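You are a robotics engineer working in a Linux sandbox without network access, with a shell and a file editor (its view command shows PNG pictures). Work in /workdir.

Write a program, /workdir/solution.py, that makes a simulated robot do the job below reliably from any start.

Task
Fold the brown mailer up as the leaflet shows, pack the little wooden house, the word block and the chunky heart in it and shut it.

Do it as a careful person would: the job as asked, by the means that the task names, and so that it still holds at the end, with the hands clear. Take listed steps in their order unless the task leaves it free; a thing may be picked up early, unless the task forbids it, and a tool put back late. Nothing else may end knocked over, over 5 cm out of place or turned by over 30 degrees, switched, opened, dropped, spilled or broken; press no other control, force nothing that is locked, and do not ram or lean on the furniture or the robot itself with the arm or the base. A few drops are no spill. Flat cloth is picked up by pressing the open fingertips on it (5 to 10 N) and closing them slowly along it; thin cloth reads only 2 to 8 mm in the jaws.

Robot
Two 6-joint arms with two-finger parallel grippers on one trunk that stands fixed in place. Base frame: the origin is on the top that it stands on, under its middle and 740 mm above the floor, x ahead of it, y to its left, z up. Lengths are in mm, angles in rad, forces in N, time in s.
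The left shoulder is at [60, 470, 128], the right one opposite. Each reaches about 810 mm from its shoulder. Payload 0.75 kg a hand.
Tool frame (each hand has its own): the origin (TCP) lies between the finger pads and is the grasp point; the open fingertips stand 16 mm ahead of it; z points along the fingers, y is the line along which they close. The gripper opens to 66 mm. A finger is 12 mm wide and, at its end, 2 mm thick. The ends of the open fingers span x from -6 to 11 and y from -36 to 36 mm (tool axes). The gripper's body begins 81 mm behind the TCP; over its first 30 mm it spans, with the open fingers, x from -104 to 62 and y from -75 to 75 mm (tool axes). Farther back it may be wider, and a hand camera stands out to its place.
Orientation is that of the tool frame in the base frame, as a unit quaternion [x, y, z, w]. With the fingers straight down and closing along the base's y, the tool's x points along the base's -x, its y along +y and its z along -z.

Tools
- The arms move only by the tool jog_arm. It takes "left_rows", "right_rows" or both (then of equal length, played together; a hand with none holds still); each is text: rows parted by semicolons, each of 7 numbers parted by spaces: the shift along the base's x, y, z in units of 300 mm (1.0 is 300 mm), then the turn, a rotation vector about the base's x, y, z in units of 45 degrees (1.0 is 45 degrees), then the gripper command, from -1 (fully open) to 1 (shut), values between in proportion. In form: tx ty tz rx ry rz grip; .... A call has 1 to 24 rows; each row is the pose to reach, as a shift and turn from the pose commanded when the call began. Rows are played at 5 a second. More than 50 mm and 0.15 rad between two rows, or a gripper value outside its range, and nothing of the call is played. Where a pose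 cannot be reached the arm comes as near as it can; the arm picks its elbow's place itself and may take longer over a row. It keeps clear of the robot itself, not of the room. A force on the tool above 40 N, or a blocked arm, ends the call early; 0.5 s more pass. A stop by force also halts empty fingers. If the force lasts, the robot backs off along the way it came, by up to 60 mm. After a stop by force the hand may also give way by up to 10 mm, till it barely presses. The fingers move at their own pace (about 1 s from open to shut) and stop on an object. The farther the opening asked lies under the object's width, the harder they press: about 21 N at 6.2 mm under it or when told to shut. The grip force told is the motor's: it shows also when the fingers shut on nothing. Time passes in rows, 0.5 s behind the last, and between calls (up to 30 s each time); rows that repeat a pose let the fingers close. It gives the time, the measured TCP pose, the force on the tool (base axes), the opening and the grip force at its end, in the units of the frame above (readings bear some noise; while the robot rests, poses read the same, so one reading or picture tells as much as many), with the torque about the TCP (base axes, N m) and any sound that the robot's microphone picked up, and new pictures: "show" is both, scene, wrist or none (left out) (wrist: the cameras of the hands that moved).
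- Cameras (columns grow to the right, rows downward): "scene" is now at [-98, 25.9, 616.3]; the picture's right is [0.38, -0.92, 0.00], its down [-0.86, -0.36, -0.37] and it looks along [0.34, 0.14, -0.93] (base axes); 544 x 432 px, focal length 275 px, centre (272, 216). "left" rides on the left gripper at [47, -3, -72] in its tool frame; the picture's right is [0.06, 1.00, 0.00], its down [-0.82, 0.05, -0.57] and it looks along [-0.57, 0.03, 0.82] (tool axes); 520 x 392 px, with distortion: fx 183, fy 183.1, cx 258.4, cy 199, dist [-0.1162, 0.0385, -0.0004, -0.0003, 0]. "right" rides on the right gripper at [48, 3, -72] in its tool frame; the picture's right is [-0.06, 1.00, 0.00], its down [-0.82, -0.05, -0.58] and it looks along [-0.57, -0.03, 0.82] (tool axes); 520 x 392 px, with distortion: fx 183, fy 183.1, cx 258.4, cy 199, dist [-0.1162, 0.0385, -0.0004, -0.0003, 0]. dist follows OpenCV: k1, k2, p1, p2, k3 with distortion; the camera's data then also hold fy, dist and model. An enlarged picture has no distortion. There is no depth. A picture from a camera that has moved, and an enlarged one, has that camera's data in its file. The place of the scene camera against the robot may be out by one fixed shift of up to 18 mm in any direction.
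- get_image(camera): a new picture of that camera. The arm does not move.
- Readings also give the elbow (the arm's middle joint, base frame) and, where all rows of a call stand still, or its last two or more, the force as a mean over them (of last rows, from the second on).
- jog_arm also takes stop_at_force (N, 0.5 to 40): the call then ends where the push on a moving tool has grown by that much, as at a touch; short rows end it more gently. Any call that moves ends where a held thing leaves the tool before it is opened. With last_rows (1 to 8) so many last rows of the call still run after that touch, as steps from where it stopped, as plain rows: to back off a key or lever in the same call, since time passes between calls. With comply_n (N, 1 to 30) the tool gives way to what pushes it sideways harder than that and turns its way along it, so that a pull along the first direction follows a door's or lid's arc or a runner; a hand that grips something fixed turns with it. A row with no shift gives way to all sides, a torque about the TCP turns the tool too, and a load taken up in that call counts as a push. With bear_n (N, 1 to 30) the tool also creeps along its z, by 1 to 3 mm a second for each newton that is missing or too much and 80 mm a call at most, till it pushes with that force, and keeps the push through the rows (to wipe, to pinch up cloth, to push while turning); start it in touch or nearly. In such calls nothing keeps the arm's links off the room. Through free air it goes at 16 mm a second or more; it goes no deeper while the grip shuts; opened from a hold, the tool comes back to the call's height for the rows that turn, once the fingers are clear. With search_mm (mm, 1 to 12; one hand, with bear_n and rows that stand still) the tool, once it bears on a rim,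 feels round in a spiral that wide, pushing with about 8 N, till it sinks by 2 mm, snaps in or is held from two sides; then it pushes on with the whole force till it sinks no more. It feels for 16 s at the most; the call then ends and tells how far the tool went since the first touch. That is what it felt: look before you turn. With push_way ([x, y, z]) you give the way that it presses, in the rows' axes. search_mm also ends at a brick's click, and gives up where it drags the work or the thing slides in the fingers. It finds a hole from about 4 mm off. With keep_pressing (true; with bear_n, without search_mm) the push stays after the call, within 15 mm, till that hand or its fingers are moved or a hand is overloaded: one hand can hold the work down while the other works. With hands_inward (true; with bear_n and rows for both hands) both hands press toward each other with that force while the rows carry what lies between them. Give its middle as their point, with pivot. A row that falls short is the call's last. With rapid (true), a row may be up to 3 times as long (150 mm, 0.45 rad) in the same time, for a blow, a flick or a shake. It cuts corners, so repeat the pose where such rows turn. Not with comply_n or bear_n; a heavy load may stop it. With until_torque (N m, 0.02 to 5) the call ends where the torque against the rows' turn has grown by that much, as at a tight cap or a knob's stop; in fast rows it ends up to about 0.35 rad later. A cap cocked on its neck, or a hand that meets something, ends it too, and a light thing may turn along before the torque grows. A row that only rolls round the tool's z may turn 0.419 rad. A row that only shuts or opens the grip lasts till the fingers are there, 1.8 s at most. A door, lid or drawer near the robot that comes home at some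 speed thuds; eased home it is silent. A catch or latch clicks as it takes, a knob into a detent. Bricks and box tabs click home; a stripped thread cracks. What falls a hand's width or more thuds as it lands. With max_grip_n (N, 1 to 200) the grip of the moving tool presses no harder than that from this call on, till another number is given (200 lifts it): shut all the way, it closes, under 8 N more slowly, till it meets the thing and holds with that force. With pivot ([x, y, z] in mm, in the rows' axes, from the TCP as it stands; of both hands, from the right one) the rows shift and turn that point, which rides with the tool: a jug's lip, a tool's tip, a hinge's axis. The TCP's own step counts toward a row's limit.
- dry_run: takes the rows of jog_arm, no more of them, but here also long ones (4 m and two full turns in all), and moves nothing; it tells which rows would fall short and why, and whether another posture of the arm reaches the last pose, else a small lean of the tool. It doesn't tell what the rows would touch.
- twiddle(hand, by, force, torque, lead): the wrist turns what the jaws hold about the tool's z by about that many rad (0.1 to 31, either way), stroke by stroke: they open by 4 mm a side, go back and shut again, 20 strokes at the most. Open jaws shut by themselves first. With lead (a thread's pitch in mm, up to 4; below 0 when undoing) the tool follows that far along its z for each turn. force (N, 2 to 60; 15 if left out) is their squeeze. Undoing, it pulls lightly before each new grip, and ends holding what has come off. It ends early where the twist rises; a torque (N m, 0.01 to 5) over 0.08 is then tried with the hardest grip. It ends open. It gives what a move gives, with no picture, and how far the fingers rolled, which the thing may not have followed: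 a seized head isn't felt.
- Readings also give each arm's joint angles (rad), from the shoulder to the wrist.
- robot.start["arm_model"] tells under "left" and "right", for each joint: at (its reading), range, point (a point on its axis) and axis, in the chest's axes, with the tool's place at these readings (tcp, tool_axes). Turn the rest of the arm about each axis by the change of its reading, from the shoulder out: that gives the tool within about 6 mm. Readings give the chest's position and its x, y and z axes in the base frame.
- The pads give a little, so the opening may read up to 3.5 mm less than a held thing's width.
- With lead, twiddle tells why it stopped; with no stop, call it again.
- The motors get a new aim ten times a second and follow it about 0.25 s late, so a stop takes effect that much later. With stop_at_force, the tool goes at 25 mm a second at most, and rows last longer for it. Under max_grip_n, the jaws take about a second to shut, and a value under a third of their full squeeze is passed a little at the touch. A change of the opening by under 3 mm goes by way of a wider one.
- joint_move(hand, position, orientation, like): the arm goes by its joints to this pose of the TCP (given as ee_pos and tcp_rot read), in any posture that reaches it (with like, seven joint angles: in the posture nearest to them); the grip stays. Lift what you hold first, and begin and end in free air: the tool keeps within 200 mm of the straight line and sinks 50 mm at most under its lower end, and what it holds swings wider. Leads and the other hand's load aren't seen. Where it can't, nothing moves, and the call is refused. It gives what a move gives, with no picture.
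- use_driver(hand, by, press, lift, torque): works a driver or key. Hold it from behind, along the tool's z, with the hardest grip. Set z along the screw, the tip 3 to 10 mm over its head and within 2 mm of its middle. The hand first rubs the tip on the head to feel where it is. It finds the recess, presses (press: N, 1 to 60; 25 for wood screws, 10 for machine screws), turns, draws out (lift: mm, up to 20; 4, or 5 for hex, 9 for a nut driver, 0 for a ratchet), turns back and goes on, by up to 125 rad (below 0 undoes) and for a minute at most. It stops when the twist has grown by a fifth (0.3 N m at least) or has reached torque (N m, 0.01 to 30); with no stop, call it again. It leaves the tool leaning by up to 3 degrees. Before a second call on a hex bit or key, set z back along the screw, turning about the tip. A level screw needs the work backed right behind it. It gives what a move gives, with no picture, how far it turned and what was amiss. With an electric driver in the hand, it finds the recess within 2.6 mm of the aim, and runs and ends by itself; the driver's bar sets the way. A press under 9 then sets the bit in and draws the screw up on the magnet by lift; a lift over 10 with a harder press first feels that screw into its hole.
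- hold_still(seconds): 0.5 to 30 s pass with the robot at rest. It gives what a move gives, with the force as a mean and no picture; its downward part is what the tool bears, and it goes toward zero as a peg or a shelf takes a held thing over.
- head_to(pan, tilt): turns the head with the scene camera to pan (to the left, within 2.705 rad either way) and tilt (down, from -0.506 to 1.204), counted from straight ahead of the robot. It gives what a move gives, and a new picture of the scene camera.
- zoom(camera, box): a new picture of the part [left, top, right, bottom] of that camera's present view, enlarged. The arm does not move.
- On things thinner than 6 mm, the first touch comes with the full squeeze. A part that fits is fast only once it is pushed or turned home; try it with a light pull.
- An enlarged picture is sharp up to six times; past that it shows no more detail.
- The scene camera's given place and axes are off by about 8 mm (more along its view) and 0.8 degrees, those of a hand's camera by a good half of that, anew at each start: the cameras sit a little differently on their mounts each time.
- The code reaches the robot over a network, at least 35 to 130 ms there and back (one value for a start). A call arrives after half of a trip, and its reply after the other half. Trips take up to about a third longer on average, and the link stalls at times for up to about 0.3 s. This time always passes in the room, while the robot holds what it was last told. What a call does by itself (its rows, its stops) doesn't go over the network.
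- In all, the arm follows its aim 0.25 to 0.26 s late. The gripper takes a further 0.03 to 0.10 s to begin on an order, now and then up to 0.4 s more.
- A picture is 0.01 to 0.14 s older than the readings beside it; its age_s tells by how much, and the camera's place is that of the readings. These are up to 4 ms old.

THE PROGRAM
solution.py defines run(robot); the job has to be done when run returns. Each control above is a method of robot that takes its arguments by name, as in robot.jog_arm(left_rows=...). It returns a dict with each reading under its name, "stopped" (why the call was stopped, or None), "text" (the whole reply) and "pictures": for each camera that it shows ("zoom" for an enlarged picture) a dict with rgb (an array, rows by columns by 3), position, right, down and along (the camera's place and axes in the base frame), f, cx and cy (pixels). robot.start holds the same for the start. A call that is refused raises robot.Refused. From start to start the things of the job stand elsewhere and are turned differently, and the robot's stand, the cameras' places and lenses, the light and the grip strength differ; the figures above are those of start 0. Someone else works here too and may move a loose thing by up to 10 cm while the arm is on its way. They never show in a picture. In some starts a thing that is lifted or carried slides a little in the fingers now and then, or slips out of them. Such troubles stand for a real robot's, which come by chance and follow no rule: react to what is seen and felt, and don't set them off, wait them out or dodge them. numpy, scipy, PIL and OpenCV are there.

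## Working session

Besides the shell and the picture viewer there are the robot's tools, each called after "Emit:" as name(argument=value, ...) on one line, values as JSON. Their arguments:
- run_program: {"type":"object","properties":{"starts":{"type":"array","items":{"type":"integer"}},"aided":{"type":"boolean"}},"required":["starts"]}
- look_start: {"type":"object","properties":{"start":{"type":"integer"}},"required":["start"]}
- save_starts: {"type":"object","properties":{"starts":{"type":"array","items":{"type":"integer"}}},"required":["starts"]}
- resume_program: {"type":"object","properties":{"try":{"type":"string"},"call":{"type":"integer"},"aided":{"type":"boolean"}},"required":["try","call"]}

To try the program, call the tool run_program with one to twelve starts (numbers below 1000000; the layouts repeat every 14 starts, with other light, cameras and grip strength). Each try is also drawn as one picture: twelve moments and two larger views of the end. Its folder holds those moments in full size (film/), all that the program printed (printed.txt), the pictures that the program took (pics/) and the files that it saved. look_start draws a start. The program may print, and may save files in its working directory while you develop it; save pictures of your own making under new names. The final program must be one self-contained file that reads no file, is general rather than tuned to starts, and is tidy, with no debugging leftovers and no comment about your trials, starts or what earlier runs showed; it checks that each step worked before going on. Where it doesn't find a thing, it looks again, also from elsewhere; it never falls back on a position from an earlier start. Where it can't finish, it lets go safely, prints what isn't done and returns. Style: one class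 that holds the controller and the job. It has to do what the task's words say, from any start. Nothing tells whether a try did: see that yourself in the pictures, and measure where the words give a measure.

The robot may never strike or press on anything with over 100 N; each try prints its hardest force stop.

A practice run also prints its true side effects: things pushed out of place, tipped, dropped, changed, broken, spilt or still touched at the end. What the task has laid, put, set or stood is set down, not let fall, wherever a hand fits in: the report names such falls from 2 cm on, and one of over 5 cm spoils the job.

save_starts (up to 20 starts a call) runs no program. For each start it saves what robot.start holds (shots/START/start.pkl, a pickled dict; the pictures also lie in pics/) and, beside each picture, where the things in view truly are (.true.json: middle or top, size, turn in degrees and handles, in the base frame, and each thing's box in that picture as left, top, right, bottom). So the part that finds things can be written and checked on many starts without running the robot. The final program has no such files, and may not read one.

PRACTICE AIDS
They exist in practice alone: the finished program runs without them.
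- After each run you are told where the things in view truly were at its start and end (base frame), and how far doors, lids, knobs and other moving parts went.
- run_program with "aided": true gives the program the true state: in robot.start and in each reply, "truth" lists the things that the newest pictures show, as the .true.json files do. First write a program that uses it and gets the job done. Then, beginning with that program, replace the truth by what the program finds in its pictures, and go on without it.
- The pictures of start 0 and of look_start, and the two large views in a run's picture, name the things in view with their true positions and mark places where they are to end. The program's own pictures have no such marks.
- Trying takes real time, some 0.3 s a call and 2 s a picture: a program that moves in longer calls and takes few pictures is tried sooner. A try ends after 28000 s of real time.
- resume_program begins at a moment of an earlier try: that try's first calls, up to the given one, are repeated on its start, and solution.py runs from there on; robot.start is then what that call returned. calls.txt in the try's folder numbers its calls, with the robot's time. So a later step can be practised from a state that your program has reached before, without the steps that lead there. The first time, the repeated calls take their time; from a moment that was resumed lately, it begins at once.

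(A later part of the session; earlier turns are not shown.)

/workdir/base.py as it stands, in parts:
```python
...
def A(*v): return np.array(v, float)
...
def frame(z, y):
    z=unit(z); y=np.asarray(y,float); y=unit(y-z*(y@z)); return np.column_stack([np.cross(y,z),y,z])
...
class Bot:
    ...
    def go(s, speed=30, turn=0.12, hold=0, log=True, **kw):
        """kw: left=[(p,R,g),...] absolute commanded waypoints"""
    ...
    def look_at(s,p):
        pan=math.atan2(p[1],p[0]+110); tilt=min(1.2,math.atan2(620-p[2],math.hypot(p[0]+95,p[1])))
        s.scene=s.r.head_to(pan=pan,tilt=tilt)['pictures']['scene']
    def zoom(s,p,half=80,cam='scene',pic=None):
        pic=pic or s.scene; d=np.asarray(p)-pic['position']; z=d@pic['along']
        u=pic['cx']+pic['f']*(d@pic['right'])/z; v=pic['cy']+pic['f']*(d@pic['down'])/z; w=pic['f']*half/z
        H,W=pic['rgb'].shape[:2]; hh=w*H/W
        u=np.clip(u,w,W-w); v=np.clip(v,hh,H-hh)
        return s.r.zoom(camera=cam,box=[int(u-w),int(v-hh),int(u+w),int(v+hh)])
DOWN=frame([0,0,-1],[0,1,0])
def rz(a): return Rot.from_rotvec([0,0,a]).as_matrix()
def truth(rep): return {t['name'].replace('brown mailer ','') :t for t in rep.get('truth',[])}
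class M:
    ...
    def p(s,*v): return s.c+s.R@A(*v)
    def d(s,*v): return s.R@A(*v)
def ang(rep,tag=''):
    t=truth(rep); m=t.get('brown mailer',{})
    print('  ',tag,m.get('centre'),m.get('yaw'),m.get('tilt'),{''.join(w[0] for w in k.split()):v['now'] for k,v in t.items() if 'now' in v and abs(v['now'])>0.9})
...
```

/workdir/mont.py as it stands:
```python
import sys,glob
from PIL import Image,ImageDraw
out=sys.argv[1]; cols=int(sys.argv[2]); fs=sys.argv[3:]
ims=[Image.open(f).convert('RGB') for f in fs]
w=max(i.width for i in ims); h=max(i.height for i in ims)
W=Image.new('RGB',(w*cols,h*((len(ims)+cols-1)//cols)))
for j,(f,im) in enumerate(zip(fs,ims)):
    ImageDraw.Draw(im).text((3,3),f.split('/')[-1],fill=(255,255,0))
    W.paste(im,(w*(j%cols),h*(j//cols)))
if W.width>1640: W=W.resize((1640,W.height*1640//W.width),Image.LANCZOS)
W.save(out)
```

Emit:
run_program(starts=[1], aided=true)

```text
start 1: the program ran to its end; ended at 42 s after 31 calls; force stops 0; side effects: mailer is still touched; picture: runs/009_start1/film.png
truly, at the start (base frame, mm): brown mailer middle [250.0, -113.0, 2.0], turned 86.0 degrees; little wooden house middle [217.0, 333.0, 13.0], turned -3.0 degrees; brown mailer inside top [246.0, -112.0, 3.0], turned 86.0 degrees; word block middle [297.0, 337.0, 13.0], turned -92.0 degrees; chunky heart middle [136.0, 329.0, 13.0], turned -79.0 degrees; order tray middle [217.0, 333.0, 8.0], turned -87.0 degrees; brown mailer left inner wall middle [237.0, -295.0, 2.0], turned to 0.0 degrees (shut 90.0, open 0.0); brown mailer left front ear middle [321.0, -228.0, 2.0], turned to -0.0 degrees (shut 90.0, open 0.0); brown mailer left wall top middle [239.0, -264.0, 2.0], turned to 0.0 degrees (shut 90.0,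 open 0.0); brown mailer left outer wall middle [241.0, -232.0, 2.0], turned to -0.0 degrees (shut 90.0, open 0.0); brown mailer right inner wall middle [262.0, 69.0, 2.0], turned to 0.0 degrees (shut 90.0, open 0.0); brown mailer left back ear middle [162.0, -217.0, 2.0], turned to 0.0 degrees (shut 90.0, open 0.0); brown mailer front wall middle [330.0, -118.0, 2.0], turned to 0.0 degrees (shut 90.0, open 0.0); brown mailer right wall top middle [260.0, 38.0, 2.0], turned to 0.0 degrees (shut 90.0, open 0.0); brown mailer right front ear middle [337.0, -8.0, 2.0], turned to -0.0 degrees (shut 90.0, open 0.0); brown mailer right outer wall middle [258.0, 6.0, 2.0], turned to -0.0 degrees (shut 90.0, open 0.0)
truly, at the end (base frame, mm): brown mailer middle [251.0, -114.0, 2.0], turned 86.0 degrees; little wooden house middle [217.0, 333.0, 13.0], turned -3.0 degrees; brown mailer inside top [247.0, -114.0, 3.0], turned 86.0 degrees; word block middle [297.0, 337.0, 13.0], turned -92.0 degrees; chunky heart middle [136.0, 329.0, 13.0], turned -79.0 degrees; brown mailer left inner wall middle [238.0, -296.0, 2.0], turned to 0.0 degrees (shut 90.0, open 0.0); brown mailer left wall top middle [241.0, -265.0, 2.0], turned to 0.0 degrees (shut 90.0, open 0.0); brown mailer left outer wall middle [243.0, -233.0, 2.0], turned to 0.0 degrees (shut 90.0, open 0.0); brown mailer right outer wall middle [259.0, 5.0, 2.0], turned to 0.0 degrees (shut 90.0, open 0.0); brown mailer front wall middle [331.0, -120.0, 2.0], turned to 0.1 degrees (shut 90.0, open 0.0); brown mailer back wall middle [170.0, -109.0, 2.0], turned to -0.0 degrees (shut 90.0, open 0.0); brown mailer right front ear middle [338.0, -9.0, 2.0], turned to 0.0 degrees (shut 90.0, open 0.0); brown mailer right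 back ear middle [179.0, 1.0, 2.0], turned to 0.0 degrees (shut 90.0, open 0.0); brown mailer right wall top middle [261.0, 37.0, 2.0], turned to -0.0 degrees (shut 90.0, open 0.0); brown mailer left back ear middle [164.0, -219.0, 2.0], turned to 0.0 degrees (shut 90.0, open 0.0); brown mailer left front ear middle [323.0, -230.0, 2.0], turned to -0.0 degrees (shut 90.0, open 0.0)
truly, parts that move: brown mailer left inner wall turns from 90 (shut) to 0 (open) degrees: 0 at the start, 0 to 0 on the way, 0 at the end; brown mailer left front ear turns from 90 (shut) to 0 (open) degrees: -0 at the start, -0 to -0 on the way, -0 at the end; brown mailer left wall top turns from 90 (shut) to 0 (open) degrees: 0 at the start, 0 to 0 on the way, 0 at the end; brown mailer left outer wall turns from 90 (shut) to 0 (open) degrees: -0 at the start, -0 to 0.1 on the way, 0 at the end; brown mailer right inner wall turns from 90 (shut) to 0 (open) degrees: 0 at the start, 0 to 0 on the way, 0 at the end; brown mailer left back ear turns from 90 (shut) to 0 (open) degrees: 0 at the start, 0 to 0 on the way, 0 at the end; brown mailer front wall turns from 90 (shut) to 0 (open) degrees: 0 at the start, 0 to 0.1 on the way, 0.1 at the end; brown mailer right wall top turns from 90 (shut) to 0 (open) degrees: 0 at the start, 0 to 0 on the way, -0 at the end
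t6 l p[252.4 -73.7  42.3] err[-0.   4.8 -3. ] rerr[0.1 0.6 0.2] F[-2.6  7.8  0.9] w0.0
t6 r p[ 236.9 -309.5   53.1] err[ 0.6 -0.1  4.7] rerr[-0.3 -0.5 -0.6] F[ 2.1 -1.   2.8] w66.2
t9 l p[253.9 -80.   20.8] err[ 1.5 -1.5 17.5] rerr[-1.7  0.1  0.1] F[ 0.   2.1 20.2] w0.0
STOPPED stopped in row 4 (right hand): the force on the tool changed by as much as was asked; the commanded pose now l
t15 r p[ 237.1 -309.9   28.8] err[0. 0. 0.] rerr[0. 0. 0.] F[ 2.4  1.2 -0.1] w65.7
settled right 0 [0.  0.  0.5] cmd-meas [0. 0. 0.]
t16 r p[ 235.8 -310.    29.1] err[-1.3 -0.1  0.3] rerr[0.1 0.1 0.6] F[ 0.1  0.6 -0.1] w66.2
    [251.0, -118.0, 2.0] 86.0 0 {}
STOPPED stopped in row 15 (right hand): the force on the tool changed by as much as was asked; the commanded pose now 
t20 r p[ 234.1 -304.6   29.1] err[0. 0. 0.] rerr[0. 0. 0.] F[-1.8  0.4 -0.7] w66.2
    [251.0, -117.0, 2.0] 86.0 0 {}
t22 r p[ 234.5 -304.9   29.2] err[ 0.4 -0.3  0.1] rerr[-0.1 -0.1  0.1] F[-1.9 -0.3 -0.9] w60.2
0.4
    [251.0, -115.0, 2.0] 86.0 0 {}
t23 r p[ 234.6 -304.4   29.3] err[0.5 0.2 0.2] rerr[-0.1 -0.3  0.2] F[-0.4 -0.1  1.3] w52.7
0.1
    [251.0, -114.0, 2.0] 86.0 0 {}
t25 r p[ 234.1 -304.9   29.1] err[ 0.  -0.3  0. ] rerr[-0.2 -0.   0.2] F[-1.3 -1.7  0.2] w43.5
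0.1
    [251.0, -114.0, 2.0] 86.0 0 {}
t27 r p[ 234.2 -304.5   29.3] err[0.1 0.1 0.2] rerr[-0.2 -0.2  0.2] F[-1.9 -0.8 -0.3] w32.5
0.0
    [251.0, -114.0, 2.0] 86.0 0 {}
t29 r p[ 234.7 -304.3   29.4] err[0.6 0.3 0.3] rerr[-0.1 -0.3  0.4] F[-0.3 -0.9  0.5] w24.0
0.0
    [251.0, -114.0, 2.0] 86.0 0 {}
t31 r p[ 235.  -304.2   29.5] err[0.9 0.4 0.4] rerr[-0.1 -0.2  0.1] F[ 0.4 -0.3  1.2] w13.2
0.0
    [251.0, -114.0, 2.0] 86.0 0 {}
t33 r p[ 235.6 -304.3   29.9] err[1.5 0.3 0.8] rerr[ 0.1 -0.3  0.2] F[-1.4 -0.1  1. ] w0.1
0.6
    [251.0, -114.0, 2.0] 86.0 0 {}
t35 r p[ 232.7 -303.5   32. ] err[-1.6 -1.9 -5.1] rerr[-0.8  0.8  0.1] F[-0.3  1.  -3.6] w0.1
    [251.0, -114.0, 2.0] 86.0 0 {}
t37 r p[ 232.9 -300.    40.1] err[-1.6 -1.4 -5. ] rerr[-0.8  0.9 -0.1] F[-0.7 -0.7 -2.5] w0.1
    [251.0, -114.0, 2.0] 86.0 0 {}
t39 r p[ 233.6 -297.4   48.1] err[-1.1 -1.8 -5. ] rerr[-0.9  0.7  0. ] F[ 0.2  0.3 -5.2] w0.1
    [251.0, -114.0, 2.0] 86.0 0 {}
t41 r p[ 233.7 -293.9   54.9] err[-1.2 -1.3 -6.2] rerr[-0.9  0.7  0. ] F[ 1.  -0.5 -4.3] w0.1
    [251.0, -114.0, 2.0] 86.0 0 {}
real 67.39412045478821
```

```bash
cd /workdir; P=runs/009_start1/pics; python3 mont.py v/a.png 3 $(ls $P/*zoom.png | head -6) 
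```

```text
(no output)
```

View /workdir/v/a.png

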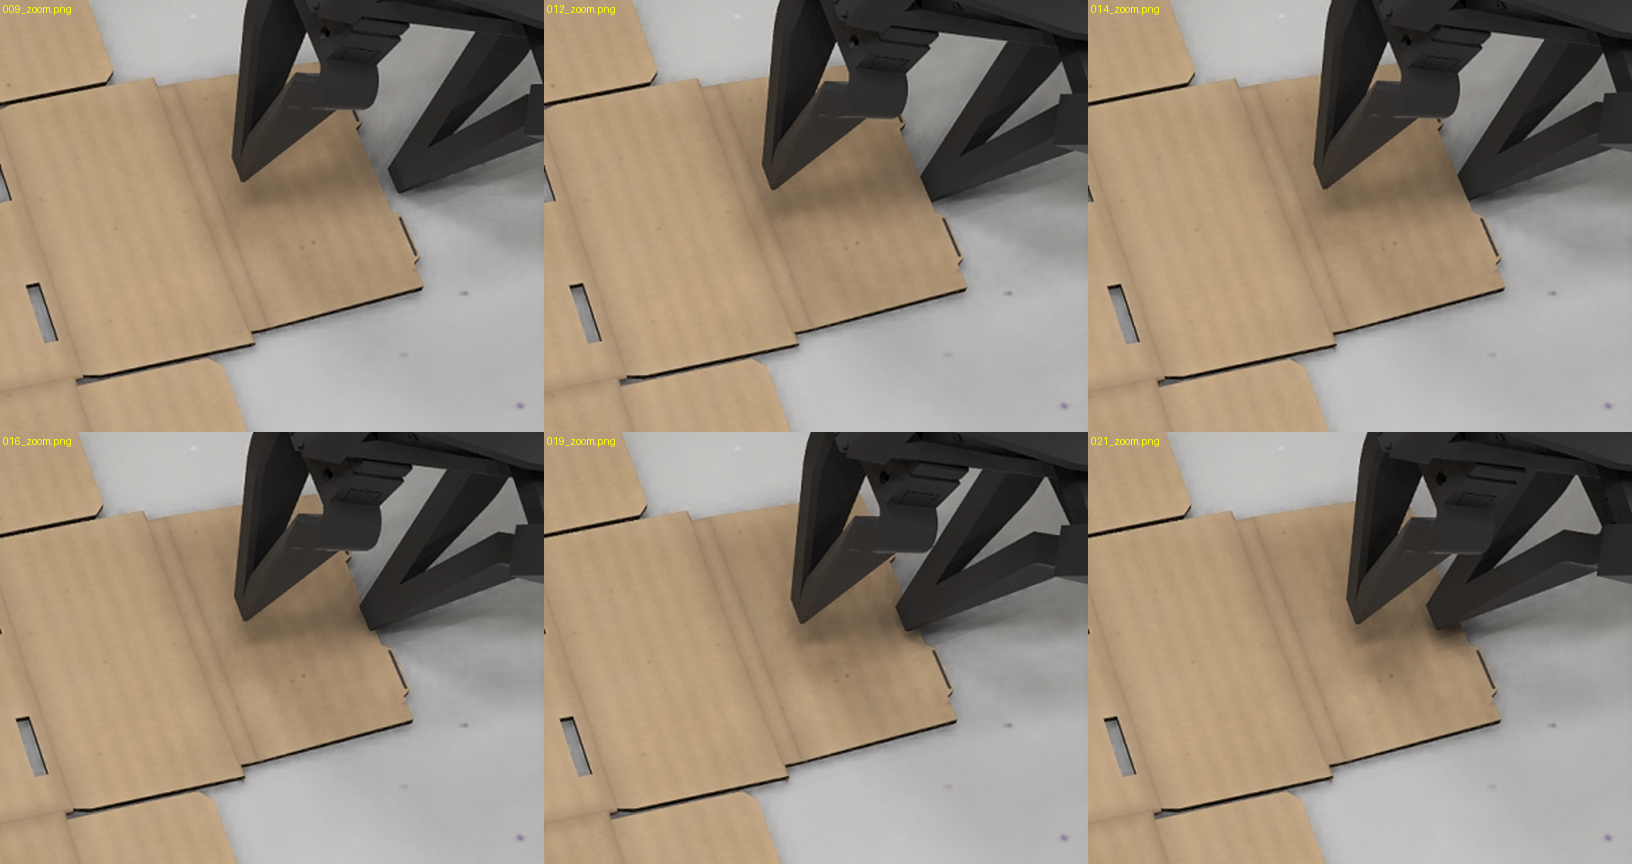

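```bash
cd /workdir; head -14 runs/009_start1/calls.txt | tr '\n' ';'; cat > e.py <<'EOF'
def run(robot):
    b=Bot(robot); b.g['left']=1
    b.look_at(A(250,-200,0)); m=M(robot.get_image(camera='scene'))
    def show():
        print('   L',b.last['left_ee_pos'],b.last['left_ft_force']); ang(b.zoom(m.p(-190,0,10),50))
    for i in range(5):
        b.go(right=(b.cmd['right'][0]+m.d(2.5,0,0),),speed=1,hold=1); show()
    for i in range(10):
        b.go(right=(b.cmd['right'][0]+m.d(1.5,0,2.5),),speed=1,hold=1); show()
EOF
cat base.py e.py > solution.py
```

```text
1 1.5 s head_to;2 6.1 s jog_arm;3 8.6 s jog_arm;4 14.0 s jog_arm;5 15.3 s jog_arm;6 16.1 s jog_arm;7 16.1 s zoom;8 19.7 s jog_arm;9 19.8 s zoom;10 21.5 s jog_arm;11 21.6 s zoom;12 23.3 s jog_arm;13 23.4 s zoom;14 25.3 s jog_arm;
```

Emit:
resume_program(try="runs/009_start1", call=9, aided=true)

```text
start 1: the program ran to its end; ended at 42 s after 32 calls; force stops 0; side effects: mailer is still touched; picture: runs/010_start1/film.png
truly, at the start (base frame, mm): brown mailer middle [250.0, -113.0, 2.0], turned 86.0 degrees; little wooden house middle [217.0, 333.0, 13.0], turned -3.0 degrees; brown mailer inside top [246.0, -112.0, 3.0], turned 86.0 degrees; word block middle [297.0, 337.0, 13.0], turned -92.0 degrees; chunky heart middle [136.0, 329.0, 13.0], turned -79.0 degrees; order tray middle [217.0, 333.0, 8.0], turned -87.0 degrees; brown mailer left inner wall middle [237.0, -295.0, 2.0], turned to 0.0 degrees (shut 90.0, open 0.0); brown mailer left front ear middle [321.0, -228.0, 2.0], turned to -0.0 degrees (shut 90.0, open 0.0); brown mailer left wall top middle [239.0, -264.0, 2.0], turned to 0.0 degrees (shut 90.0, open 0.0); brown mailer left outer wall middle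 [241.0, -232.0, 2.0], turned to -0.0 degrees (shut 90.0, open 0.0); brown mailer right inner wall middle [262.0, 69.0, 2.0], turned to 0.0 degrees (shut 90.0, open 0.0); brown mailer left back ear middle [162.0, -217.0, 2.0], turned to 0.0 degrees (shut 90.0, open 0.0); brown mailer front wall middle [330.0, -118.0, 2.0], turned to 0.0 degrees (shut 90.0, open 0.0); brown mailer right wall top middle [260.0, 38.0, 2.0], turned to 0.0 degrees (shut 90.0, open 0.0); brown mailer right front ear middle [337.0, -8.0, 2.0], turned to -0.0 degrees (shut 90.0, open 0.0); brown mailer right outer wall middle [258.0, 6.0, 2.0], turned to -0.0 degrees (shut 90.0, open 0.0)
truly, at the end (base frame, mm): brown mailer middle [251.0, -104.0, 2.0], turned 87.0 degrees; little wooden house middle [217.0, 333.0, 13.0], turned -3.0 degrees; brown mailer inside top [247.0, -104.0, 3.0], turned 87.0 degrees; word block middle [297.0, 337.0, 13.0], turned -92.0 degrees; chunky heart middle [136.0, 329.0, 13.0], turned -79.0 degrees; brown mailer left inner wall middle [242.0, -287.0, 2.0], turned to -0.0 degrees (shut 90.0, open 0.0); brown mailer left wall top middle [243.0, -255.0, 2.0], turned to -0.0 degrees (shut 90.0, open 0.0); brown mailer left outer wall middle [245.0, -224.0, 2.0], turned to 0.0 degrees (shut 90.0, open 0.0); brown mailer front wall middle [331.0, -108.0, 2.0], turned to 0.1 degrees (shut 90.0, open 0.0); brown mailer right outer wall middle [256.0, 15.0, 2.0], turned to 0.0 degrees (shut 90.0, open 0.0); brown mailer back wall middle [170.0, -100.0, 2.0], turned to -0.0 degrees (shut 90.0, open 0.0); brown mailer left back ear middle [166.0, -211.0, 2.0], turned to 0.0 degrees (shut 90.0, open 0.0); brown mailer right front ear middle [336.0, 2.0, 2.0], turned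 to 0.0 degrees (shut 90.0, open 0.0); brown mailer left front ear middle [325.0, -218.0, 2.0], turned to -0.0 degrees (shut 90.0, open 0.0); brown mailer right back ear middle [176.0, 10.0, 2.0], turned to 0.0 degrees (shut 90.0, open 0.0); brown mailer right wall top middle [258.0, 47.0, 2.0], turned to -0.0 degrees (shut 90.0, open 0.0)
truly, parts that move: brown mailer left inner wall turns from 90 (shut) to 0 (open) degrees: 0 at the start, 0 to 0 on the way, -0 at the end; brown mailer left front ear turns from 90 (shut) to 0 (open) degrees: -0 at the start, -0 to -0 on the way, -0 at the end; brown mailer left wall top turns from 90 (shut) to 0 (open) degrees: 0 at the start, 0 to 0 on the way, -0 at the end; brown mailer left outer wall turns from 90 (shut) to 0 (open) degrees: -0 at the start, -0 to 0.1 on the way, 0 at the end; brown mailer right inner wall turns from 90 (shut) to 0 (open) degrees: 0 at the start, 0 to 0 on the way, 0 at the end; brown mailer left back ear turns from 90 (shut) to 0 (open) degrees: 0 at the start, 0 to 0 on the way, 0 at the end; brown mailer front wall turns from 90 (shut) to 0 (open) degrees: 0 at the start, 0 to 0.1 on the way, 0.1 at the end; brown mailer right wall top turns from 90 (shut) to 0 (open) degrees: 0 at the start, 0 to 0 on the way, -0 at the end

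   L [254.0, -80.5, 21.3] [0.5, 0.0, 0.7]
    [251.0, -116.0, 2.0] 86.0 0 {}
t24 r p[ 233.7 -300.4   29.1] err[-0.6 -1.  -0.1] rerr[-0.1 -0.   0.2] F[-3.1 -3.4  1.8] w66.2
   L [254.1, -80.6, 21.3] [-0.2, 1.3, -0.3]
    [251.0, -114.0, 2.0] 86.0 0 {}
t25 r p[ 234.1 -298.5   29.1] err[-0.4 -1.6 -0.1] rerr[-0.1 -0.   0.2] F[-3.  -2.9  2.3] w66.2
   L [254.1, -80.6, 21.3] [-0.2, -0.4, 1.5]
    [251.0, -112.0, 2.0] 87.0 0 {}
t27 r p[ 234.5 -296.2   29. ] err[-0.2 -1.8 -0.2] rerr[-0.  -0.   0.1] F[-3.8 -3.7  3.6] w66.1
   L [254.1, -80.6, 21.3] [0.2, -0.5, -0.2]
    [251.0, -109.0, 2.0] 87.0 0 {}
t28 r p[ 234.7 -293.5   29. ] err[-0.2 -1.6 -0.2] rerr[-0.1 -0.   0.2] F[-3.1 -3.4  4.6] w66.1
   L [254.1, -80.7, 21.3] [0.5, -0.3, 0.2]
    [251.0, -106.0, 2.0] 87.0 0 {}
t29 r p[ 234.5 -292.2   29.5] err[-0.5 -1.8 -2.2] rerr[-0.2  0.1  0. ] F[-1.4 -1.6 -0.9] w66.2
   L [254.1, -80.7, 21.3] [0.9, 0.3, 0.9]
    [251.0, -105.0, 2.0] 87.0 0 {}
t31 r p[ 234.4 -291.    30.9] err[-0.7 -2.1 -3.3] rerr[-0.3  0.4 -0. ] F[-2.1 -0.7 -2.2] w66.2
   L [254.1, -80.7, 21.3] [-0.3, 0.4, 1.0]
    [251.0, -104.0, 2.0] 87.0 0 {}
t32 r p[ 234.6 -290.    32. ] err[-0.6 -2.6 -4.7] rerr[-0.4  0.6  0. ] F[-0.9 -0.8 -3. ] w66.2
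   L [254.1, -80.7, 21.3] [0.5, -0.6, 0.5]
    [251.0, -104.0, 2.0] 87.0 0 {}
t34 r p[ 234.1 -288.7   33.6] err[-1.2 -2.8 -5.6] rerr[-0.7  0.9 -0.1] F[ 1.1  0.1 -5.3] w66.2
   L [254.1, -80.7, 21.3] [0.1, 0.5, -0.5]
    [251.0, -104.0, 2.0] 87.0 0 {}
t35 r p[ 234.1 -287.4   35.9] err[-1.3 -3.  -5.8] rerr[-0.7  0.9 -0.1] F[ 1.2  0.8 -4.8] w66.2
   L [254.1, -80.7, 21.3] [0.0, -0.3, 0.5]
    [251.0, -104.0, 2.0] 87.0 0 {}
t36 r p[ 234.4 -285.9   38.1] err[-1.1 -2.9 -6.1] rerr[-0.7  0.8  0.1] F[ 0.2 -0.6 -5.2] w66.2
   L [254.1, -80.8, 21.3] [0.7, 0.6, 0.9]
    [251.0, -104.0, 2.0] 87.0 0 {}
t38 r p[ 234.4 -284.1   40.6] err[-1.2 -2.6 -6.1] rerr[-0.7  0.8  0.1] F[ 0.  -0.1 -4.5] w66.2
   L [254.1, -80.8, 21.3] [0.0, -0.5, -0.7]
    [251.0, -104.0, 2.0] 87.0 0 {}
t39 r p[ 235.2 -282.5   43. ] err[-0.5 -2.5 -6.2] rerr[-0.7  0.9 -0.1] F[ 1.  0. -4.] w66.2
   L [254.1, -80.8, 21.3] [0.9, -0.1, -0.3]
    [251.0, -104.0, 2.0] 87.0 0 {}
t41 r p[ 235.  -281.2   45.4] err[-0.8 -2.7 -6.3] rerr[-0.7  0.9 -0.1] F[ 0.6 -0.2 -4.9] w66.2
   L [254.1, -80.8, 21.3] [0.2, 0.7, -0.1]
    [251.0, -104.0, 2.0] 87.0 0 {}
t42 r p[ 235.6 -279.5   48.4] err[-0.3 -2.5 -5.8] rerr[-0.7  0.7  0. ] F[ 1.1 -0.1 -3.2] w66.2
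   L [254.1, -80.8, 21.3] [0.6, 0.0, -1.1]
    [251.0, -104.0, 2.0] 87.0 0 {}
```

```bash
cd /workdir
cat > e.py <<'EOF'
def run(robot):
    b=Bot(robot); b.g['left']=1
    b.look_at(A(250,-200,0)); m=M(robot.get_image(camera='scene'))
    b.go(left=(b.cmd['left'][0]+A(0,0,-17),),speed=6,hold=2)
    def show():
        print('   L',b.last['left_ee_pos'],b.last['left_ft_force'],end=''); ang(b.zoom(m.p(-190,0,10),50))
    for i in range(4):
        b.go(right=(b.cmd['right'][0]+m.d(2.5,0,0),),speed=1,hold=1); show()
    for i in range(10):
        b.go(right=(b.cmd['right'][0]+m.d(1.5,0,3),),speed=1,hold=1); show()
EOF
cat base.py e.py > solution.py
```

```text
(no output)
```

Emit:
resume_program(try="runs/009_start1", call=9, aided=true)

```text
start 1: the program ran to its end; ended at 45 s after 31 calls; force stops 0; side effects: mailer is still touched; mailer left inner is still touched; picture: runs/011_start1/film.png
truly, at the start (base frame, mm): brown mailer middle [250.0, -113.0, 2.0], turned 86.0 degrees; little wooden house middle [217.0, 333.0, 13.0], turned -3.0 degrees; brown mailer inside top [246.0, -112.0, 3.0], turned 86.0 degrees; word block middle [297.0, 337.0, 13.0], turned -92.0 degrees; chunky heart middle [136.0, 329.0, 13.0], turned -79.0 degrees; order tray middle [217.0, 333.0, 8.0], turned -87.0 degrees; brown mailer left inner wall middle [237.0, -295.0, 2.0], turned to 0.0 degrees (shut 90.0, open 0.0); brown mailer left front ear middle [321.0, -228.0, 2.0], turned to -0.0 degrees (shut 90.0, open 0.0); brown mailer left wall top middle [239.0, -264.0, 2.0], turned to 0.0 degrees (shut 90.0, open 0.0); brown mailer left outer wall middle [241.0, -232.0, 2.0], turned to -0.0 degrees (shut 90.0, open 0.0); brown mailer right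 inner wall middle [262.0, 69.0, 2.0], turned to 0.0 degrees (shut 90.0, open 0.0); brown mailer left back ear middle [162.0, -217.0, 2.0], turned to 0.0 degrees (shut 90.0, open 0.0); brown mailer front wall middle [330.0, -118.0, 2.0], turned to 0.0 degrees (shut 90.0, open 0.0); brown mailer right wall top middle [260.0, 38.0, 2.0], turned to 0.0 degrees (shut 90.0, open 0.0); brown mailer right front ear middle [337.0, -8.0, 2.0], turned to -0.0 degrees (shut 90.0, open 0.0); brown mailer right outer wall middle [258.0, 6.0, 2.0], turned to -0.0 degrees (shut 90.0, open 0.0)
truly, at the end (base frame, mm): brown mailer middle [254.0, -107.0, 2.0], turned 85.0 degrees; little wooden house middle [217.0, 333.0, 13.0], turned -3.0 degrees; brown mailer inside top [250.0, -107.0, 3.0], turned 85.0 degrees; word block middle [297.0, 337.0, 13.0], turned -92.0 degrees; chunky heart middle [136.0, 329.0, 13.0], turned -79.0 degrees; brown mailer left inner wall middle [237.0, -287.0, 13.0], turned to 11.8 degrees (shut 90.0, open 0.0); brown mailer left wall top middle [240.0, -258.0, 2.0], turned to 10.2 degrees (shut 90.0, open 0.0); brown mailer left outer wall middle [243.0, -226.0, 2.0], turned to -0.0 degrees (shut 90.0, open 0.0); brown mailer front wall middle [334.0, -115.0, 2.0], turned to 0.1 degrees (shut 90.0, open 0.0); brown mailer right outer wall middle [265.0, 12.0, 2.0], turned to 0.1 degrees (shut 90.0, open 0.0); brown mailer back wall middle [173.0, -100.0, 2.0], turned to 0.0 degrees (shut 90.0, open 0.0); brown mailer right front ear middle [343.0, -5.0, 2.0], turned to 0.0 degrees (shut 90.0, open 0.0); brown mailer left back ear middle [164.0, -210.0, 2.0], turned to 0.0 degrees (shut 90.0, open 0.0); brown mailer right back ear middle [184.0,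 10.0, 2.0], turned to 0.0 degrees (shut 90.0, open 0.0); brown mailer left front ear middle [323.0, -224.0, 2.0], turned to -0.0 degrees (shut 90.0, open 0.0); brown mailer right wall top middle [267.0, 44.0, 2.0], turned to -0.0 degrees (shut 90.0, open 0.0)
truly, parts that move: brown mailer left inner wall turns from 90 (shut) to 0 (open) degrees: 0 at the start, 0 to 11.8 on the way, 11.8 at the end; brown mailer left front ear turns from 90 (shut) to 0 (open) degrees: -0 at the start, -0 to -0 on the way, -0 at the end; brown mailer left wall top turns from 90 (shut) to 0 (open) degrees: 0 at the start, 0 to 10.2 on the way, 10.2 at the end; brown mailer left outer wall turns from 90 (shut) to 0 (open) degrees: -0 at the start, -0 to 1.9 on the way, -0 at the end; brown mailer right inner wall turns from 90 (shut) to 0 (open) degrees: 0 at the start, 0 to 0 on the way, 0 at the end; brown mailer left back ear turns from 90 (shut) to 0 (open) degrees: 0 at the start, 0 to 0 on the way, 0 at the end; brown mailer front wall turns from 90 (shut) to 0 (open) degrees: 0 at the start, 0 to 0.1 on the way, 0.1 at the end; brown mailer right wall top turns from 90 (shut) to 0 (open) degrees: 0 at the start, 0 to 0 on the way, -0 at the end
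.0] [1.1, 2.8, 14.2]    [251.0, -119.0, 2.0] 86.0 0 {}
t26 r p[ 234.7 -304.7   28.6] err[ 0.4 -5.3 -0.6] rerr[-0.5 -0.1  0.1] F[ -4.6 -14.2   9.9] w66.2
   L [255.3, -83.4, 21.0] [0.2, 1.7, 14.0]    [251.0, -119.0, 2.0] 86.0 0 {}
t27 r p[ 234.7 -304.3   28.6] err[ 0.2 -7.4 -0.6] rerr[-0.7 -0.1 -0. ] F[ -5.8 -21.2  14.4] w66.2
   L [255.4, -83.3, 20.9] [-0.9, 3.6, 14.0]    [251.0, -118.0, 2.0] 86.0 0 {}
t28 r p[ 235.4 -300.5   28.7] err[ 0.7 -6.1 -0.5] rerr[-0.6 -0.4  0.1] F[ -4.5 -17.3  12.4] w66.2
   L [256.1, -83.1, 21.2] [0.8, 3.3, 11.0]    [252.0, -115.0, 2.0] 86.0 0 {}
t30 r p[ 235.  -299.5   28.5] err[ 0.2 -6.6 -3.7] rerr[-1.  -0.2  0.2] F[ -3.6 -13.2  -0.8] w66.2
   L [256.2, -83.0, 21.0] [0.1, 4.4, 13.0]    [252.0, -114.0, 2.0] 86.0 0 {}
t32 r p[ 234.7 -299.    29.9] err[-0.2 -7.6 -5.3] rerr[-1.3  0.2  0.2] F[ -3.3 -13.7  -1.2] w66.2
   L [256.3, -82.9, 21.0] [-1.2, 5.5, 13.7]    [252.0, -114.0, 2.0] 86.0 0 {}
t33 r p[ 234.1 -298.6   30.6] err[-0.9 -8.7 -7.6] rerr[-1.5  0.7  0.3] F[ -0.8 -13.4  -4.3] w66.2
   L [256.4, -82.7, 21.0] [-0.3, 4.5, 11.8]    [252.0, -113.0, 2.0] 85.0 0 {'low': 1.1}
t35 r p[ 232.7 -297.4   31.8] err[-2.4 -9.  -9.4] rerr[-1.7  1.2  0.2] F[  0.1 -11.7  -4.1] w66.2
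   L [256.6, -82.5, 20.9] [-0.8, 4.1, 12.6]    [252.0, -112.0, 2.0] 85.0 0 {'low': 1.7}
t36 r p[ 232.2 -295.8   34.3] err[-3.  -8.9 -9.9] rerr[-1.8  1.2  0.1] F[ -1.5 -12.8  -4.5] w66.2
   L [257.3, -82.4, 20.8] [0.0, 6.1, 11.7]    [252.0, -111.0, 2.0] 85.0 0 {'lwt': 1.1, 'low': 1.9}
t38 r p[ 232.7 -294.3   37.1] err[ -2.6  -8.9 -10.1] rerr[-1.8  1.2  0.1] F[ -1.6 -12.1  -3.7] w66.2
   L [257.7, -82.3, 20.8] [0.6, 6.4, 11.7]    [253.0, -110.0, 2.0] 85.0 0 {'liw': 4.6, 'lwt': 4.3}
t40 r p[ 233.  -292.8   39.9] err[ -2.4  -8.9 -10.3] rerr[-1.8  1.2  0. ] F[ -2.  -13.6  -2.4] w66.2
   L [257.9, -82.0, 21.1] [-0.1, 5.9, 11.9]    [253.0, -109.0, 2.0] 85.0 0 {'liw': 6.1, 'lwt': 5.6}
t41 r p[ 233.7 -291.1   43.2] err[ -1.8  -8.6 -10. ] rerr[-1.8  1.2  0. ] F[ -0.9 -13.1  -2.1] w66.2
   L [258.2, -81.9, 21.1] [-1.0, 5.5, 12.9]    [253.0, -108.0, 2.0] 85.0 0 {'liw': 8.0, 'lwt': 7.2}
t43 r p[ 233.8 -289.4   46.9] err[-1.8 -8.4 -9.3] rerr[-1.7  1.   0.2] F[ -2.9 -14.5  -0.8] w66.2
   L [258.4, -81.8, 21.1] [0.7, 6.5, 11.5]    [253.0, -108.0, 2.0] 85.0 0 {'liw': 10.2, 'lwt': 8.8}
t45 r p[ 234.3 -287.7   50. ] err[-1.4 -8.2 -9.2] rerr[-1.7  1.   0.1] F[ -0.8 -12.9  -0.3] w66.2
   L [258.7, -81.9, 21.1] [0.5, 5.4, 11.3]    [254.0, -107.0, 2.0] 85.0 0 {'liw': 11.8, 'lwt': 10.2}
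```

```bash
cd /workdir; cat > e.py <<'EOF'
def run(robot):
    b=Bot(robot); b.g['left']=1
    b.look_at(A(250,-200,0)); m=M(robot.get_image(camera='scene'))
    def show():
        ang(b.zoom(m.p(-160,0,20),90))
    for i in range(5):
        b.go(right=(b.cmd['right'][0]+m.d(2+i*0.8,0,5),),speed=2,hold=1); show()
    b.go(right=(b.cmd['right'][0]+m.d(-40,0,0),),speed=5,hold=4); show()
    robot.hold_still(seconds=20); show()
    print(b.last['right_ee_pos'])
EOF
cat base.py e.py > solution.py
```

```text
(no output)
```

Emit:
resume_program(try="runs/011_start1", call=40, aided=true)

```text
start 1: the program ran to its end; ended at 77 s after 16 calls; force stops 0; side effects: mailer is still touched; picture: runs/012_start1/film.png
truly, at the start (base frame, mm): brown mailer middle [250.0, -113.0, 2.0], turned 86.0 degrees; little wooden house middle [217.0, 333.0, 13.0], turned -3.0 degrees; brown mailer inside top [246.0, -112.0, 3.0], turned 86.0 degrees; word block middle [297.0, 337.0, 13.0], turned -92.0 degrees; chunky heart middle [136.0, 329.0, 13.0], turned -79.0 degrees; order tray middle [217.0, 333.0, 8.0], turned -87.0 degrees; brown mailer left inner wall middle [237.0, -295.0, 2.0], turned to 0.0 degrees (shut 90.0, open 0.0); brown mailer left front ear middle [321.0, -228.0, 2.0], turned to -0.0 degrees (shut 90.0, open 0.0); brown mailer left wall top middle [239.0, -264.0, 2.0], turned to 0.0 degrees (shut 90.0, open 0.0); brown mailer left outer wall middle [241.0, -232.0, 2.0], turned to -0.0 degrees (shut 90.0, open 0.0); brown mailer right inner wall middle [262.0, 69.0, 2.0], turned to 0.0 degrees (shut 90.0, open 0.0); brown mailer left back ear middle [162.0, -217.0, 2.0], turned to 0.0 degrees (shut 90.0, open 0.0); brown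 mailer front wall middle [330.0, -118.0, 2.0], turned to 0.0 degrees (shut 90.0, open 0.0); brown mailer right wall top middle [260.0, 38.0, 2.0], turned to 0.0 degrees (shut 90.0, open 0.0); brown mailer right front ear middle [337.0, -8.0, 2.0], turned to -0.0 degrees (shut 90.0, open 0.0); brown mailer right outer wall middle [258.0, 6.0, 2.0], turned to -0.0 degrees (shut 90.0, open 0.0)
truly, at the end (base frame, mm): brown mailer middle [254.0, -108.0, 2.0], turned 85.0 degrees; little wooden house middle [217.0, 333.0, 13.0], turned -3.0 degrees; brown mailer inside top [250.0, -107.0, 3.0], turned 85.0 degrees; word block middle [297.0, 337.0, 13.0], turned -92.0 degrees; chunky heart middle [136.0, 329.0, 13.0], turned -79.0 degrees; brown mailer left inner wall middle [237.0, -288.0, 9.0], turned to 16.7 degrees (shut 90.0, open 0.0); brown mailer front wall middle [334.0, -115.0, 2.0], turned to 0.1 degrees (shut 90.0, open 0.0); brown mailer right outer wall middle [265.0, 11.0, 2.0], turned to 0.1 degrees (shut 90.0, open 0.0); brown mailer left wall top middle [240.0, -258.0, 2.0], turned to -1.0 degrees (shut 90.0, open 0.0); brown mailer back wall middle [173.0, -100.0, 2.0], turned to 0.0 degrees (shut 90.0, open 0.0); brown mailer right front ear middle [343.0, -5.0, 2.0], turned to 0.0 degrees (shut 90.0, open 0.0); brown mailer left outer wall middle [243.0, -227.0, 2.0], turned to 0.1 degrees (shut 90.0, open 0.0); brown mailer right back ear middle [185.0, 10.0, 2.0], turned to 0.0 degrees (shut 90.0, open 0.0); brown mailer right wall top middle [268.0, 43.0, 2.0], turned to -0.0 degrees (shut 90.0, open 0.0); brown mailer left front ear middle [323.0, -225.0, 2.0], turned to -0.0 degrees (shut 90.0, open 0.0); brown mailer left back ear middle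 [164.0, -210.0, 2.0], turned to 0.0 degrees (shut 90.0, open 0.0)
truly, parts that move: brown mailer left inner wall turns from 90 (shut) to 0 (open) degrees: 0 at the start, 0 to 39.7 on the way, 16.7 at the end; brown mailer left front ear turns from 90 (shut) to 0 (open) degrees: -0 at the start, -0 to -0 on the way, -0 at the end; brown mailer left wall top turns from 90 (shut) to 0 (open) degrees: 0 at the start, -1.1 to 13.2 on the way, -1 at the end; brown mailer left outer wall turns from 90 (shut) to 0 (open) degrees: -0 at the start, -0.1 to 1.9 on the way, 0.1 at the end; brown mailer right inner wall turns from 90 (shut) to 0 (open) degrees: 0 at the start, 0 to 0 on the way, 0 at the end; brown mailer left back ear turns from 90 (shut) to 0 (open) degrees: 0 at the start, 0 to 0 on the way, 0 at the end; brown mailer front wall turns from 90 (shut) to 0 (open) degrees: 0 at the start, 0 to 0.1 on the way, 0.1 at the end; brown mailer right wall top turns from 90 (shut) to 0 (open) degrees: 0 at the start, 0 to 0 on the way, -0 at the end
t47 r p[ 234.5 -285.5   55. ] err[-0.1  0.2  0. ] rerr[ 0.1 -0.   0. ] F[ -3.1 -11.4  -0.4] w66.2
    [254.0, -107.0, 2.0] 85.0 0 {'liw': 14.5, 'lwt': 12.8}
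t48 r p[ 235.2 -281.7   61.1] err[0.4 1.2 1.1] rerr[ 0.2  0.  -0.2] F[ -3.2 -11.9   2.6] w66.2
    [254.0, -107.0, 2.0] 85.0 0 {'liw': 21.4, 'lwt': 13.2}
t50 r p[ 235.5 -277.1   67.3] err[0.4 2.2 2.3] rerr[ 0.5  0.  -0.2] F[-3.9 -9.6  2.4] w66.2
    [254.0, -107.0, 2.0] 85.0 0 {'liw': 30.6, 'lwt': 12.3}
t52 r p[ 235.9 -271.6   72.7] err[0.4 3.3 2.7] rerr[ 0.7 -0.2 -0.3] F[-2.2 -6.2  1. ] w66.2
    [254.0, -107.0, 2.0] 85.0 0 {'liw': 39.7, 'lwt': 11.5}
t53 r p[ 237.7 -264.1   79.4] err[1.7 5.7 4.4] rerr[ 1.2 -0.4 -0.1] F[-0.8 -0.8 -3.5] w66.2
    [254.0, -107.0, 2.0] 85.0 0 {'liw': 16.8, 'lwt': -1.1}
t57 r p[ 237.1 -300.4   82.9] err[4.6 9.2 7.9] rerr[ 1.5 -0.8 -0. ] F[ 4.7  3.3 -1.8] w66.2
    [254.0, -107.0, 2.0] 85.0 0 {'liw': 16.8, 'lwt': -1.1}
    [254.0, -108.0, 2.0] 85.0 0 {'liw': 16.7, 'lwt': -1.0}
[237.1, -300.4, 82.9]
```

```bash
cd /workdir
cat > e.py <<'EOF'
def run(robot):
    import pickle
    b=Bot(robot); m=M(robot.start); D=[]
    b.go(left=(A(300,420,250),DOWN,-1),right=(A(300,-420,250),DOWN,-1),hold=2,log=False)
    b.look_at(m.c+A(-60,0,0))
    for x,y in ((-140,0),(0,0),(140,0),(-70,130),(70,130),(0,210),(-70,-70),(70,-70)):
        z=b.zoom(m.p(x,y,0),105); D.append(('zoom',z['pictures']['zoom']))
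    z=b.zoom(m.p(0,70,0),260); D.append(('zoom',z['pictures']['zoom']))
    rng=np.random.default_rng(1)
    for h,s in (('left',1),('right',-1)):
        for (x,y,z,pitch,az,roll) in ((150,0,120,80,0,0),(150,0,60,60,0,0),(100,0,60,90,0,0),(200,0,40,50,0,0),(200,0,40,50,0,80),(200,0,40,50,0,-80),(150,-60,50,60,30,0),(150,60,50,60,-30,0),(50,0,60,70,0,0),(0,-90,50,70,60,0),(0,-90,50,90,60,60),(120,0,80,100,0,0),(120,0,80,70,0,130),(120,0,80,70,0,-130),(150,0,60,60,0,0)):
            th=np.radians(pitch); a=np.radians(az)
            fw=m.d(-s*np.cos(a),np.sin(a),0)
            R=frame(fw*np.cos(th)+A(0,0,-np.sin(th)),np.cross(A(0,0,1),fw))@rz(np.radians(roll))
            if abs(roll)==130 and roll<0: b.go(**{h:(None,R@rz(np.radians(130)))},log=False)
            b.go(**{h:(m.p(s*x,y,z+25),R)},hold=3,show='wrist',log=False,speed=40,turn=0.14)
            D.append((h,b.last['pictures'][h],{k:v for k,v in b.last.items() if k.startswith(h)},b.cmd[h]))
        b.go(**{h:(A(300,420*s,250),DOWN)},log=False)
    pickle.dump((robot.start['arm_model'],truth(robot.start),D),open('data.pkl','wb'))
EOF
cat base.py e.py > solution.py
```

```text
(no output)
```

Emit:
run_program(starts=[1,15], aided=true)

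```text
start 1: the program ran to its end; ended at 109 s after 45 calls; force stops 0; side effects: none; picture: runs/013_start1/film.png
truly, at the start (base frame, mm): brown mailer middle [250.0, -113.0, 2.0], turned 86.0 degrees; little wooden house middle [217.0, 333.0, 13.0], turned -3.0 degrees; brown mailer inside top [246.0, -112.0, 3.0], turned 86.0 degrees; word block middle [297.0, 337.0, 13.0], turned -92.0 degrees; chunky heart middle [136.0, 329.0, 13.0], turned -79.0 degrees; order tray middle [217.0, 333.0, 8.0], turned -87.0 degrees; brown mailer left inner wall middle [237.0, -295.0, 2.0], turned to 0.0 degrees (shut 90.0, open 0.0); brown mailer left front ear middle [321.0, -228.0, 2.0], turned to -0.0 degrees (shut 90.0, open 0.0); brown mailer left wall top middle [239.0, -264.0, 2.0], turned to 0.0 degrees (shut 90.0, open 0.0); brown mailer left outer wall middle [241.0, -232.0, 2.0], turned to -0.0 degrees (shut 90.0, open 0.0); brown mailer right inner wall middle [262.0, 69.0, 2.0], turned to 0.0 degrees (shut 90.0, open 0.0); brown mailer left back ear middle [162.0, -217.0, 2.0], turned to 0.0 degrees (shut 90.0, open 0.0); brown mailer front wall middle [330.0, -118.0, 2.0], turned to 0.0 degrees (shut 90.0, open 0.0); brown mailer right wall top middle [260.0, 38.0, 2.0], turned to 0.0 degrees (shut 90.0, open 0.0); brown mailer right front ear middle [337.0, -8.0, 2.0], turned to -0.0 degrees (shut 90.0, open 0.0); brown mailer right outer wall middle [258.0, 6.0, 2.0], turned to -0.0 degrees (shut 90.0, open 0.0)
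truly, at the end (base frame, mm): brown mailer middle [250.0, -113.0, 2.0], turned 86.0 degrees; little wooden house middle [217.0, 333.0, 13.0], turned -3.0 degrees; brown mailer inside top [246.0, -112.0, 3.0], turned 86.0 degrees; word block middle [297.0, 337.0, 13.0], turned -92.0 degrees; chunky heart middle [136.0, 329.0, 13.0], turned -79.0 degrees; order tray middle [217.0, 333.0, 8.0], turned -87.0 degrees; brown mailer left inner wall middle [237.0, -295.0, 2.0], turned to 0.0 degrees (shut 90.0, open 0.0); brown mailer left wall top middle [239.0, -264.0, 2.0], turned to 0.0 degrees (shut 90.0, open 0.0); brown mailer left front ear middle [321.0, -228.0, 2.0], turned to -0.0 degrees (shut 90.0, open 0.0); brown mailer left outer wall middle [241.0, -232.0, 2.0], turned to -0.0 degrees (shut 90.0, open 0.0); brown mailer left back ear middle [162.0, -217.0, 2.0], turned to 0.0 degrees (shut 90.0, open 0.0); brown mailer front wall middle [330.0, -118.0, 2.0], turned to 0.0 degrees (shut 90.0, open 0.0); brown mailer left lid wing middle [82.0, -201.0, 2.0], turned to 0.0 degrees (shut 90.0, open 0.0); brown mailer back wall middle [169.0, -107.0, 2.0], turned to -0.0 degrees (shut 90.0, open 0.0); brown mailer right inner wall middle [262.0, 69.0, 2.0], turned to 0.0 degrees (shut 90.0, open 0.0)
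truly, parts that move: brown mailer left inner wall turns from 90 (shut) to 0 (open) degrees: 0 at the start, 0 to 0 on the way, 0 at the end; brown mailer left front ear turns from 90 (shut) to 0 (open) degrees: -0 at the start, -0 to -0 on the way, -0 at the end; brown mailer left wall top turns from 90 (shut) to 0 (open) degrees: 0 at the start, 0 to 0 on the way, 0 at the end; brown mailer left outer wall turns from 90 (shut) to 0 (open) degrees: -0 at the start, -0 to -0 on the way, -0 at the end; brown mailer right inner wall turns from 90 (shut) to 0 (open) degrees: 0 at the start, 0 to 0 on the way, 0 at the end; brown mailer left back ear turns from 90 (shut) to 0 (open) degrees: 0 at the start, 0 to 0 on the way, 0 at the end; brown mailer front wall turns from 90 (shut) to 0 (open) degrees: 0 at the start, 0 to 0 on the way, 0 at the end; brown mailer right wall top turns from 90 (shut) to 0 (open) degrees: 0 at the start, 0 to 0 on the way, 0 at the end
   >> left hand out of reach, approached as far as the arm can: row 5 (row 5: the arm is stretched; short by 4.0 mm and 0.035 rad)
STOPPED None
   >> left hand out of reach, approached as far as the arm can: row 1 (row 1: the arm is stretched; short by 4.0 mm and 0.122 rad)
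STOPPED None
   >> right hand out of reach, approached as far as the arm can: row 19 (row 19: joint 6 at its end (1 is at the shoulder); short by 3.0 mm and 0.157 rad)
STOPPED None
   >> right hand out of reach, approached as far as the arm can: row 17 (row 17: joint 6 at its end (1 is at the shoulder); short by 1.0 mm and 0.14 rad)
STOPPED None

start 15: the program ran to its end; ended at 110 s after 45 calls; force stops 0; side effects: none; picture: runs/013_start15/film.png
truly, at the start (base frame, mm): brown mailer middle [250.0, -113.0, 2.0], turned 86.0 degrees; little wooden house middle [217.0, 333.0, 13.0], turned -3.0 degrees; brown mailer inside top [246.0, -112.0, 3.0], turned 86.0 degrees; word block middle [297.0, 337.0, 13.0], turned -92.0 degrees; chunky heart middle [136.0, 329.0, 13.0], turned -79.0 degrees; brown mailer left inner wall middle [237.0, -295.0, 2.0], turned to 0.0 degrees (shut 90.0, open 0.0); brown mailer left front ear middle [321.0, -228.0, 2.0], turned to -0.0 degrees (shut 90.0, open 0.0); brown mailer left wall top middle [239.0, -264.0, 2.0], turned to 0.0 degrees (shut 90.0, open 0.0); order tray middle [217.0, 333.0, 8.0], turned -87.0 degrees; brown mailer left outer wall middle [241.0, -232.0, 2.0], turned to -0.0 degrees (shut 90.0, open 0.0); brown mailer left back ear middle [162.0, -217.0, 2.0], turned to 0.0 degrees (shut 90.0, open 0.0); brown mailer front wall middle [330.0, -118.0, 2.0], turned to 0.0 degrees (shut 90.0, open 0.0)
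truly, at the end (base frame, mm): brown mailer middle [250.0, -113.0, 2.0], turned 86.0 degrees; little wooden house middle [217.0, 333.0, 13.0], turned -3.0 degrees; brown mailer inside top [246.0, -112.0, 3.0], turned 86.0 degrees; word block middle [297.0, 337.0, 13.0], turned -92.0 degrees; chunky heart middle [136.0, 329.0, 13.0], turned -79.0 degrees; order tray middle [217.0, 333.0, 8.0], turned -87.0 degrees; brown mailer left inner wall middle [237.0, -295.0, 2.0], turned to 0.0 degrees (shut 90.0, open 0.0); brown mailer left wall top middle [239.0, -264.0, 2.0], turned to 0.0 degrees (shut 90.0, open 0.0); brown mailer left front ear middle [321.0, -228.0, 2.0], turned to -0.0 degrees (shut 90.0, open 0.0); brown mailer left outer wall middle [241.0, -232.0, 2.0], turned to -0.0 degrees (shut 90.0, open 0.0); brown mailer left back ear middle [162.0, -217.0, 2.0], turned to 0.0 degrees (shut 90.0, open 0.0); brown mailer front wall middle [330.0, -118.0, 2.0], turned to 0.0 degrees (shut 90.0, open 0.0); brown mailer left lid wing middle [82.0, -201.0, 2.0], turned to 0.0 degrees (shut 90.0, open 0.0); brown mailer back wall middle [169.0, -107.0, 2.0], turned to -0.0 degrees (shut 90.0, open 0.0); brown mailer right inner wall middle [262.0, 69.0, 2.0], turned to 0.0 degrees (shut 90.0, open 0.0)
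truly, parts that move: brown mailer left inner wall turns from 90 (shut) to 0 (open) degrees: 0 at the start, 0 to 0 on the way, 0 at the end; brown mailer left front ear turns from 90 (shut) to 0 (open) degrees: -0 at the start, -0 to -0 on the way, -0 at the end; brown mailer left wall top turns from 90 (shut) to 0 (open) degrees: 0 at the start, 0 to 0 on the way, 0 at the end; brown mailer left outer wall turns from 90 (shut) to 0 (open) degrees: -0 at the start, -0 to -0 on the way, -0 at the end; brown mailer left back ear turns from 90 (shut) to 0 (open) degrees: 0 at the start, 0 to 0 on the way, 0 at the end; brown mailer front wall turns from 90 (shut) to 0 (open) degrees: 0 at the start, 0 to 0 on the way, 0 at the end; brown mailer left lid wing turns from 90 (shut) to 0 (open) degrees: 0 at the start, 0 to 0 on the way, 0 at the end; brown mailer back wall turns from 90 (shut) to 0 (open) degrees: -0 at the start, -0 to -0 on the way, -0 at the end
   >> left hand out of reach, approached as far as the arm can: row 6 (row 6: the arm is stretched; short by 16.0 mm and 0.157 rad)
STOPPED None
   >> left hand out of reach, approached as far as the arm can: row 1 (row 1: the arm is stretched; short by 5.0 mm and 0.122 rad)
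STOPPED None
   >> right hand out of reach, approached as far as the arm can: row 19 (row 19: joint 6 at its end (1 is at the shoulder); short by 2.0 mm and 0.157 rad)
STOPPED None
   >> right hand out of reach, approached as far as the arm can: row 17 (row 17: joint 6 at its end (1 is at the shoulder); short by 2.0 mm and 0.14 rad)
STOPPED None
```

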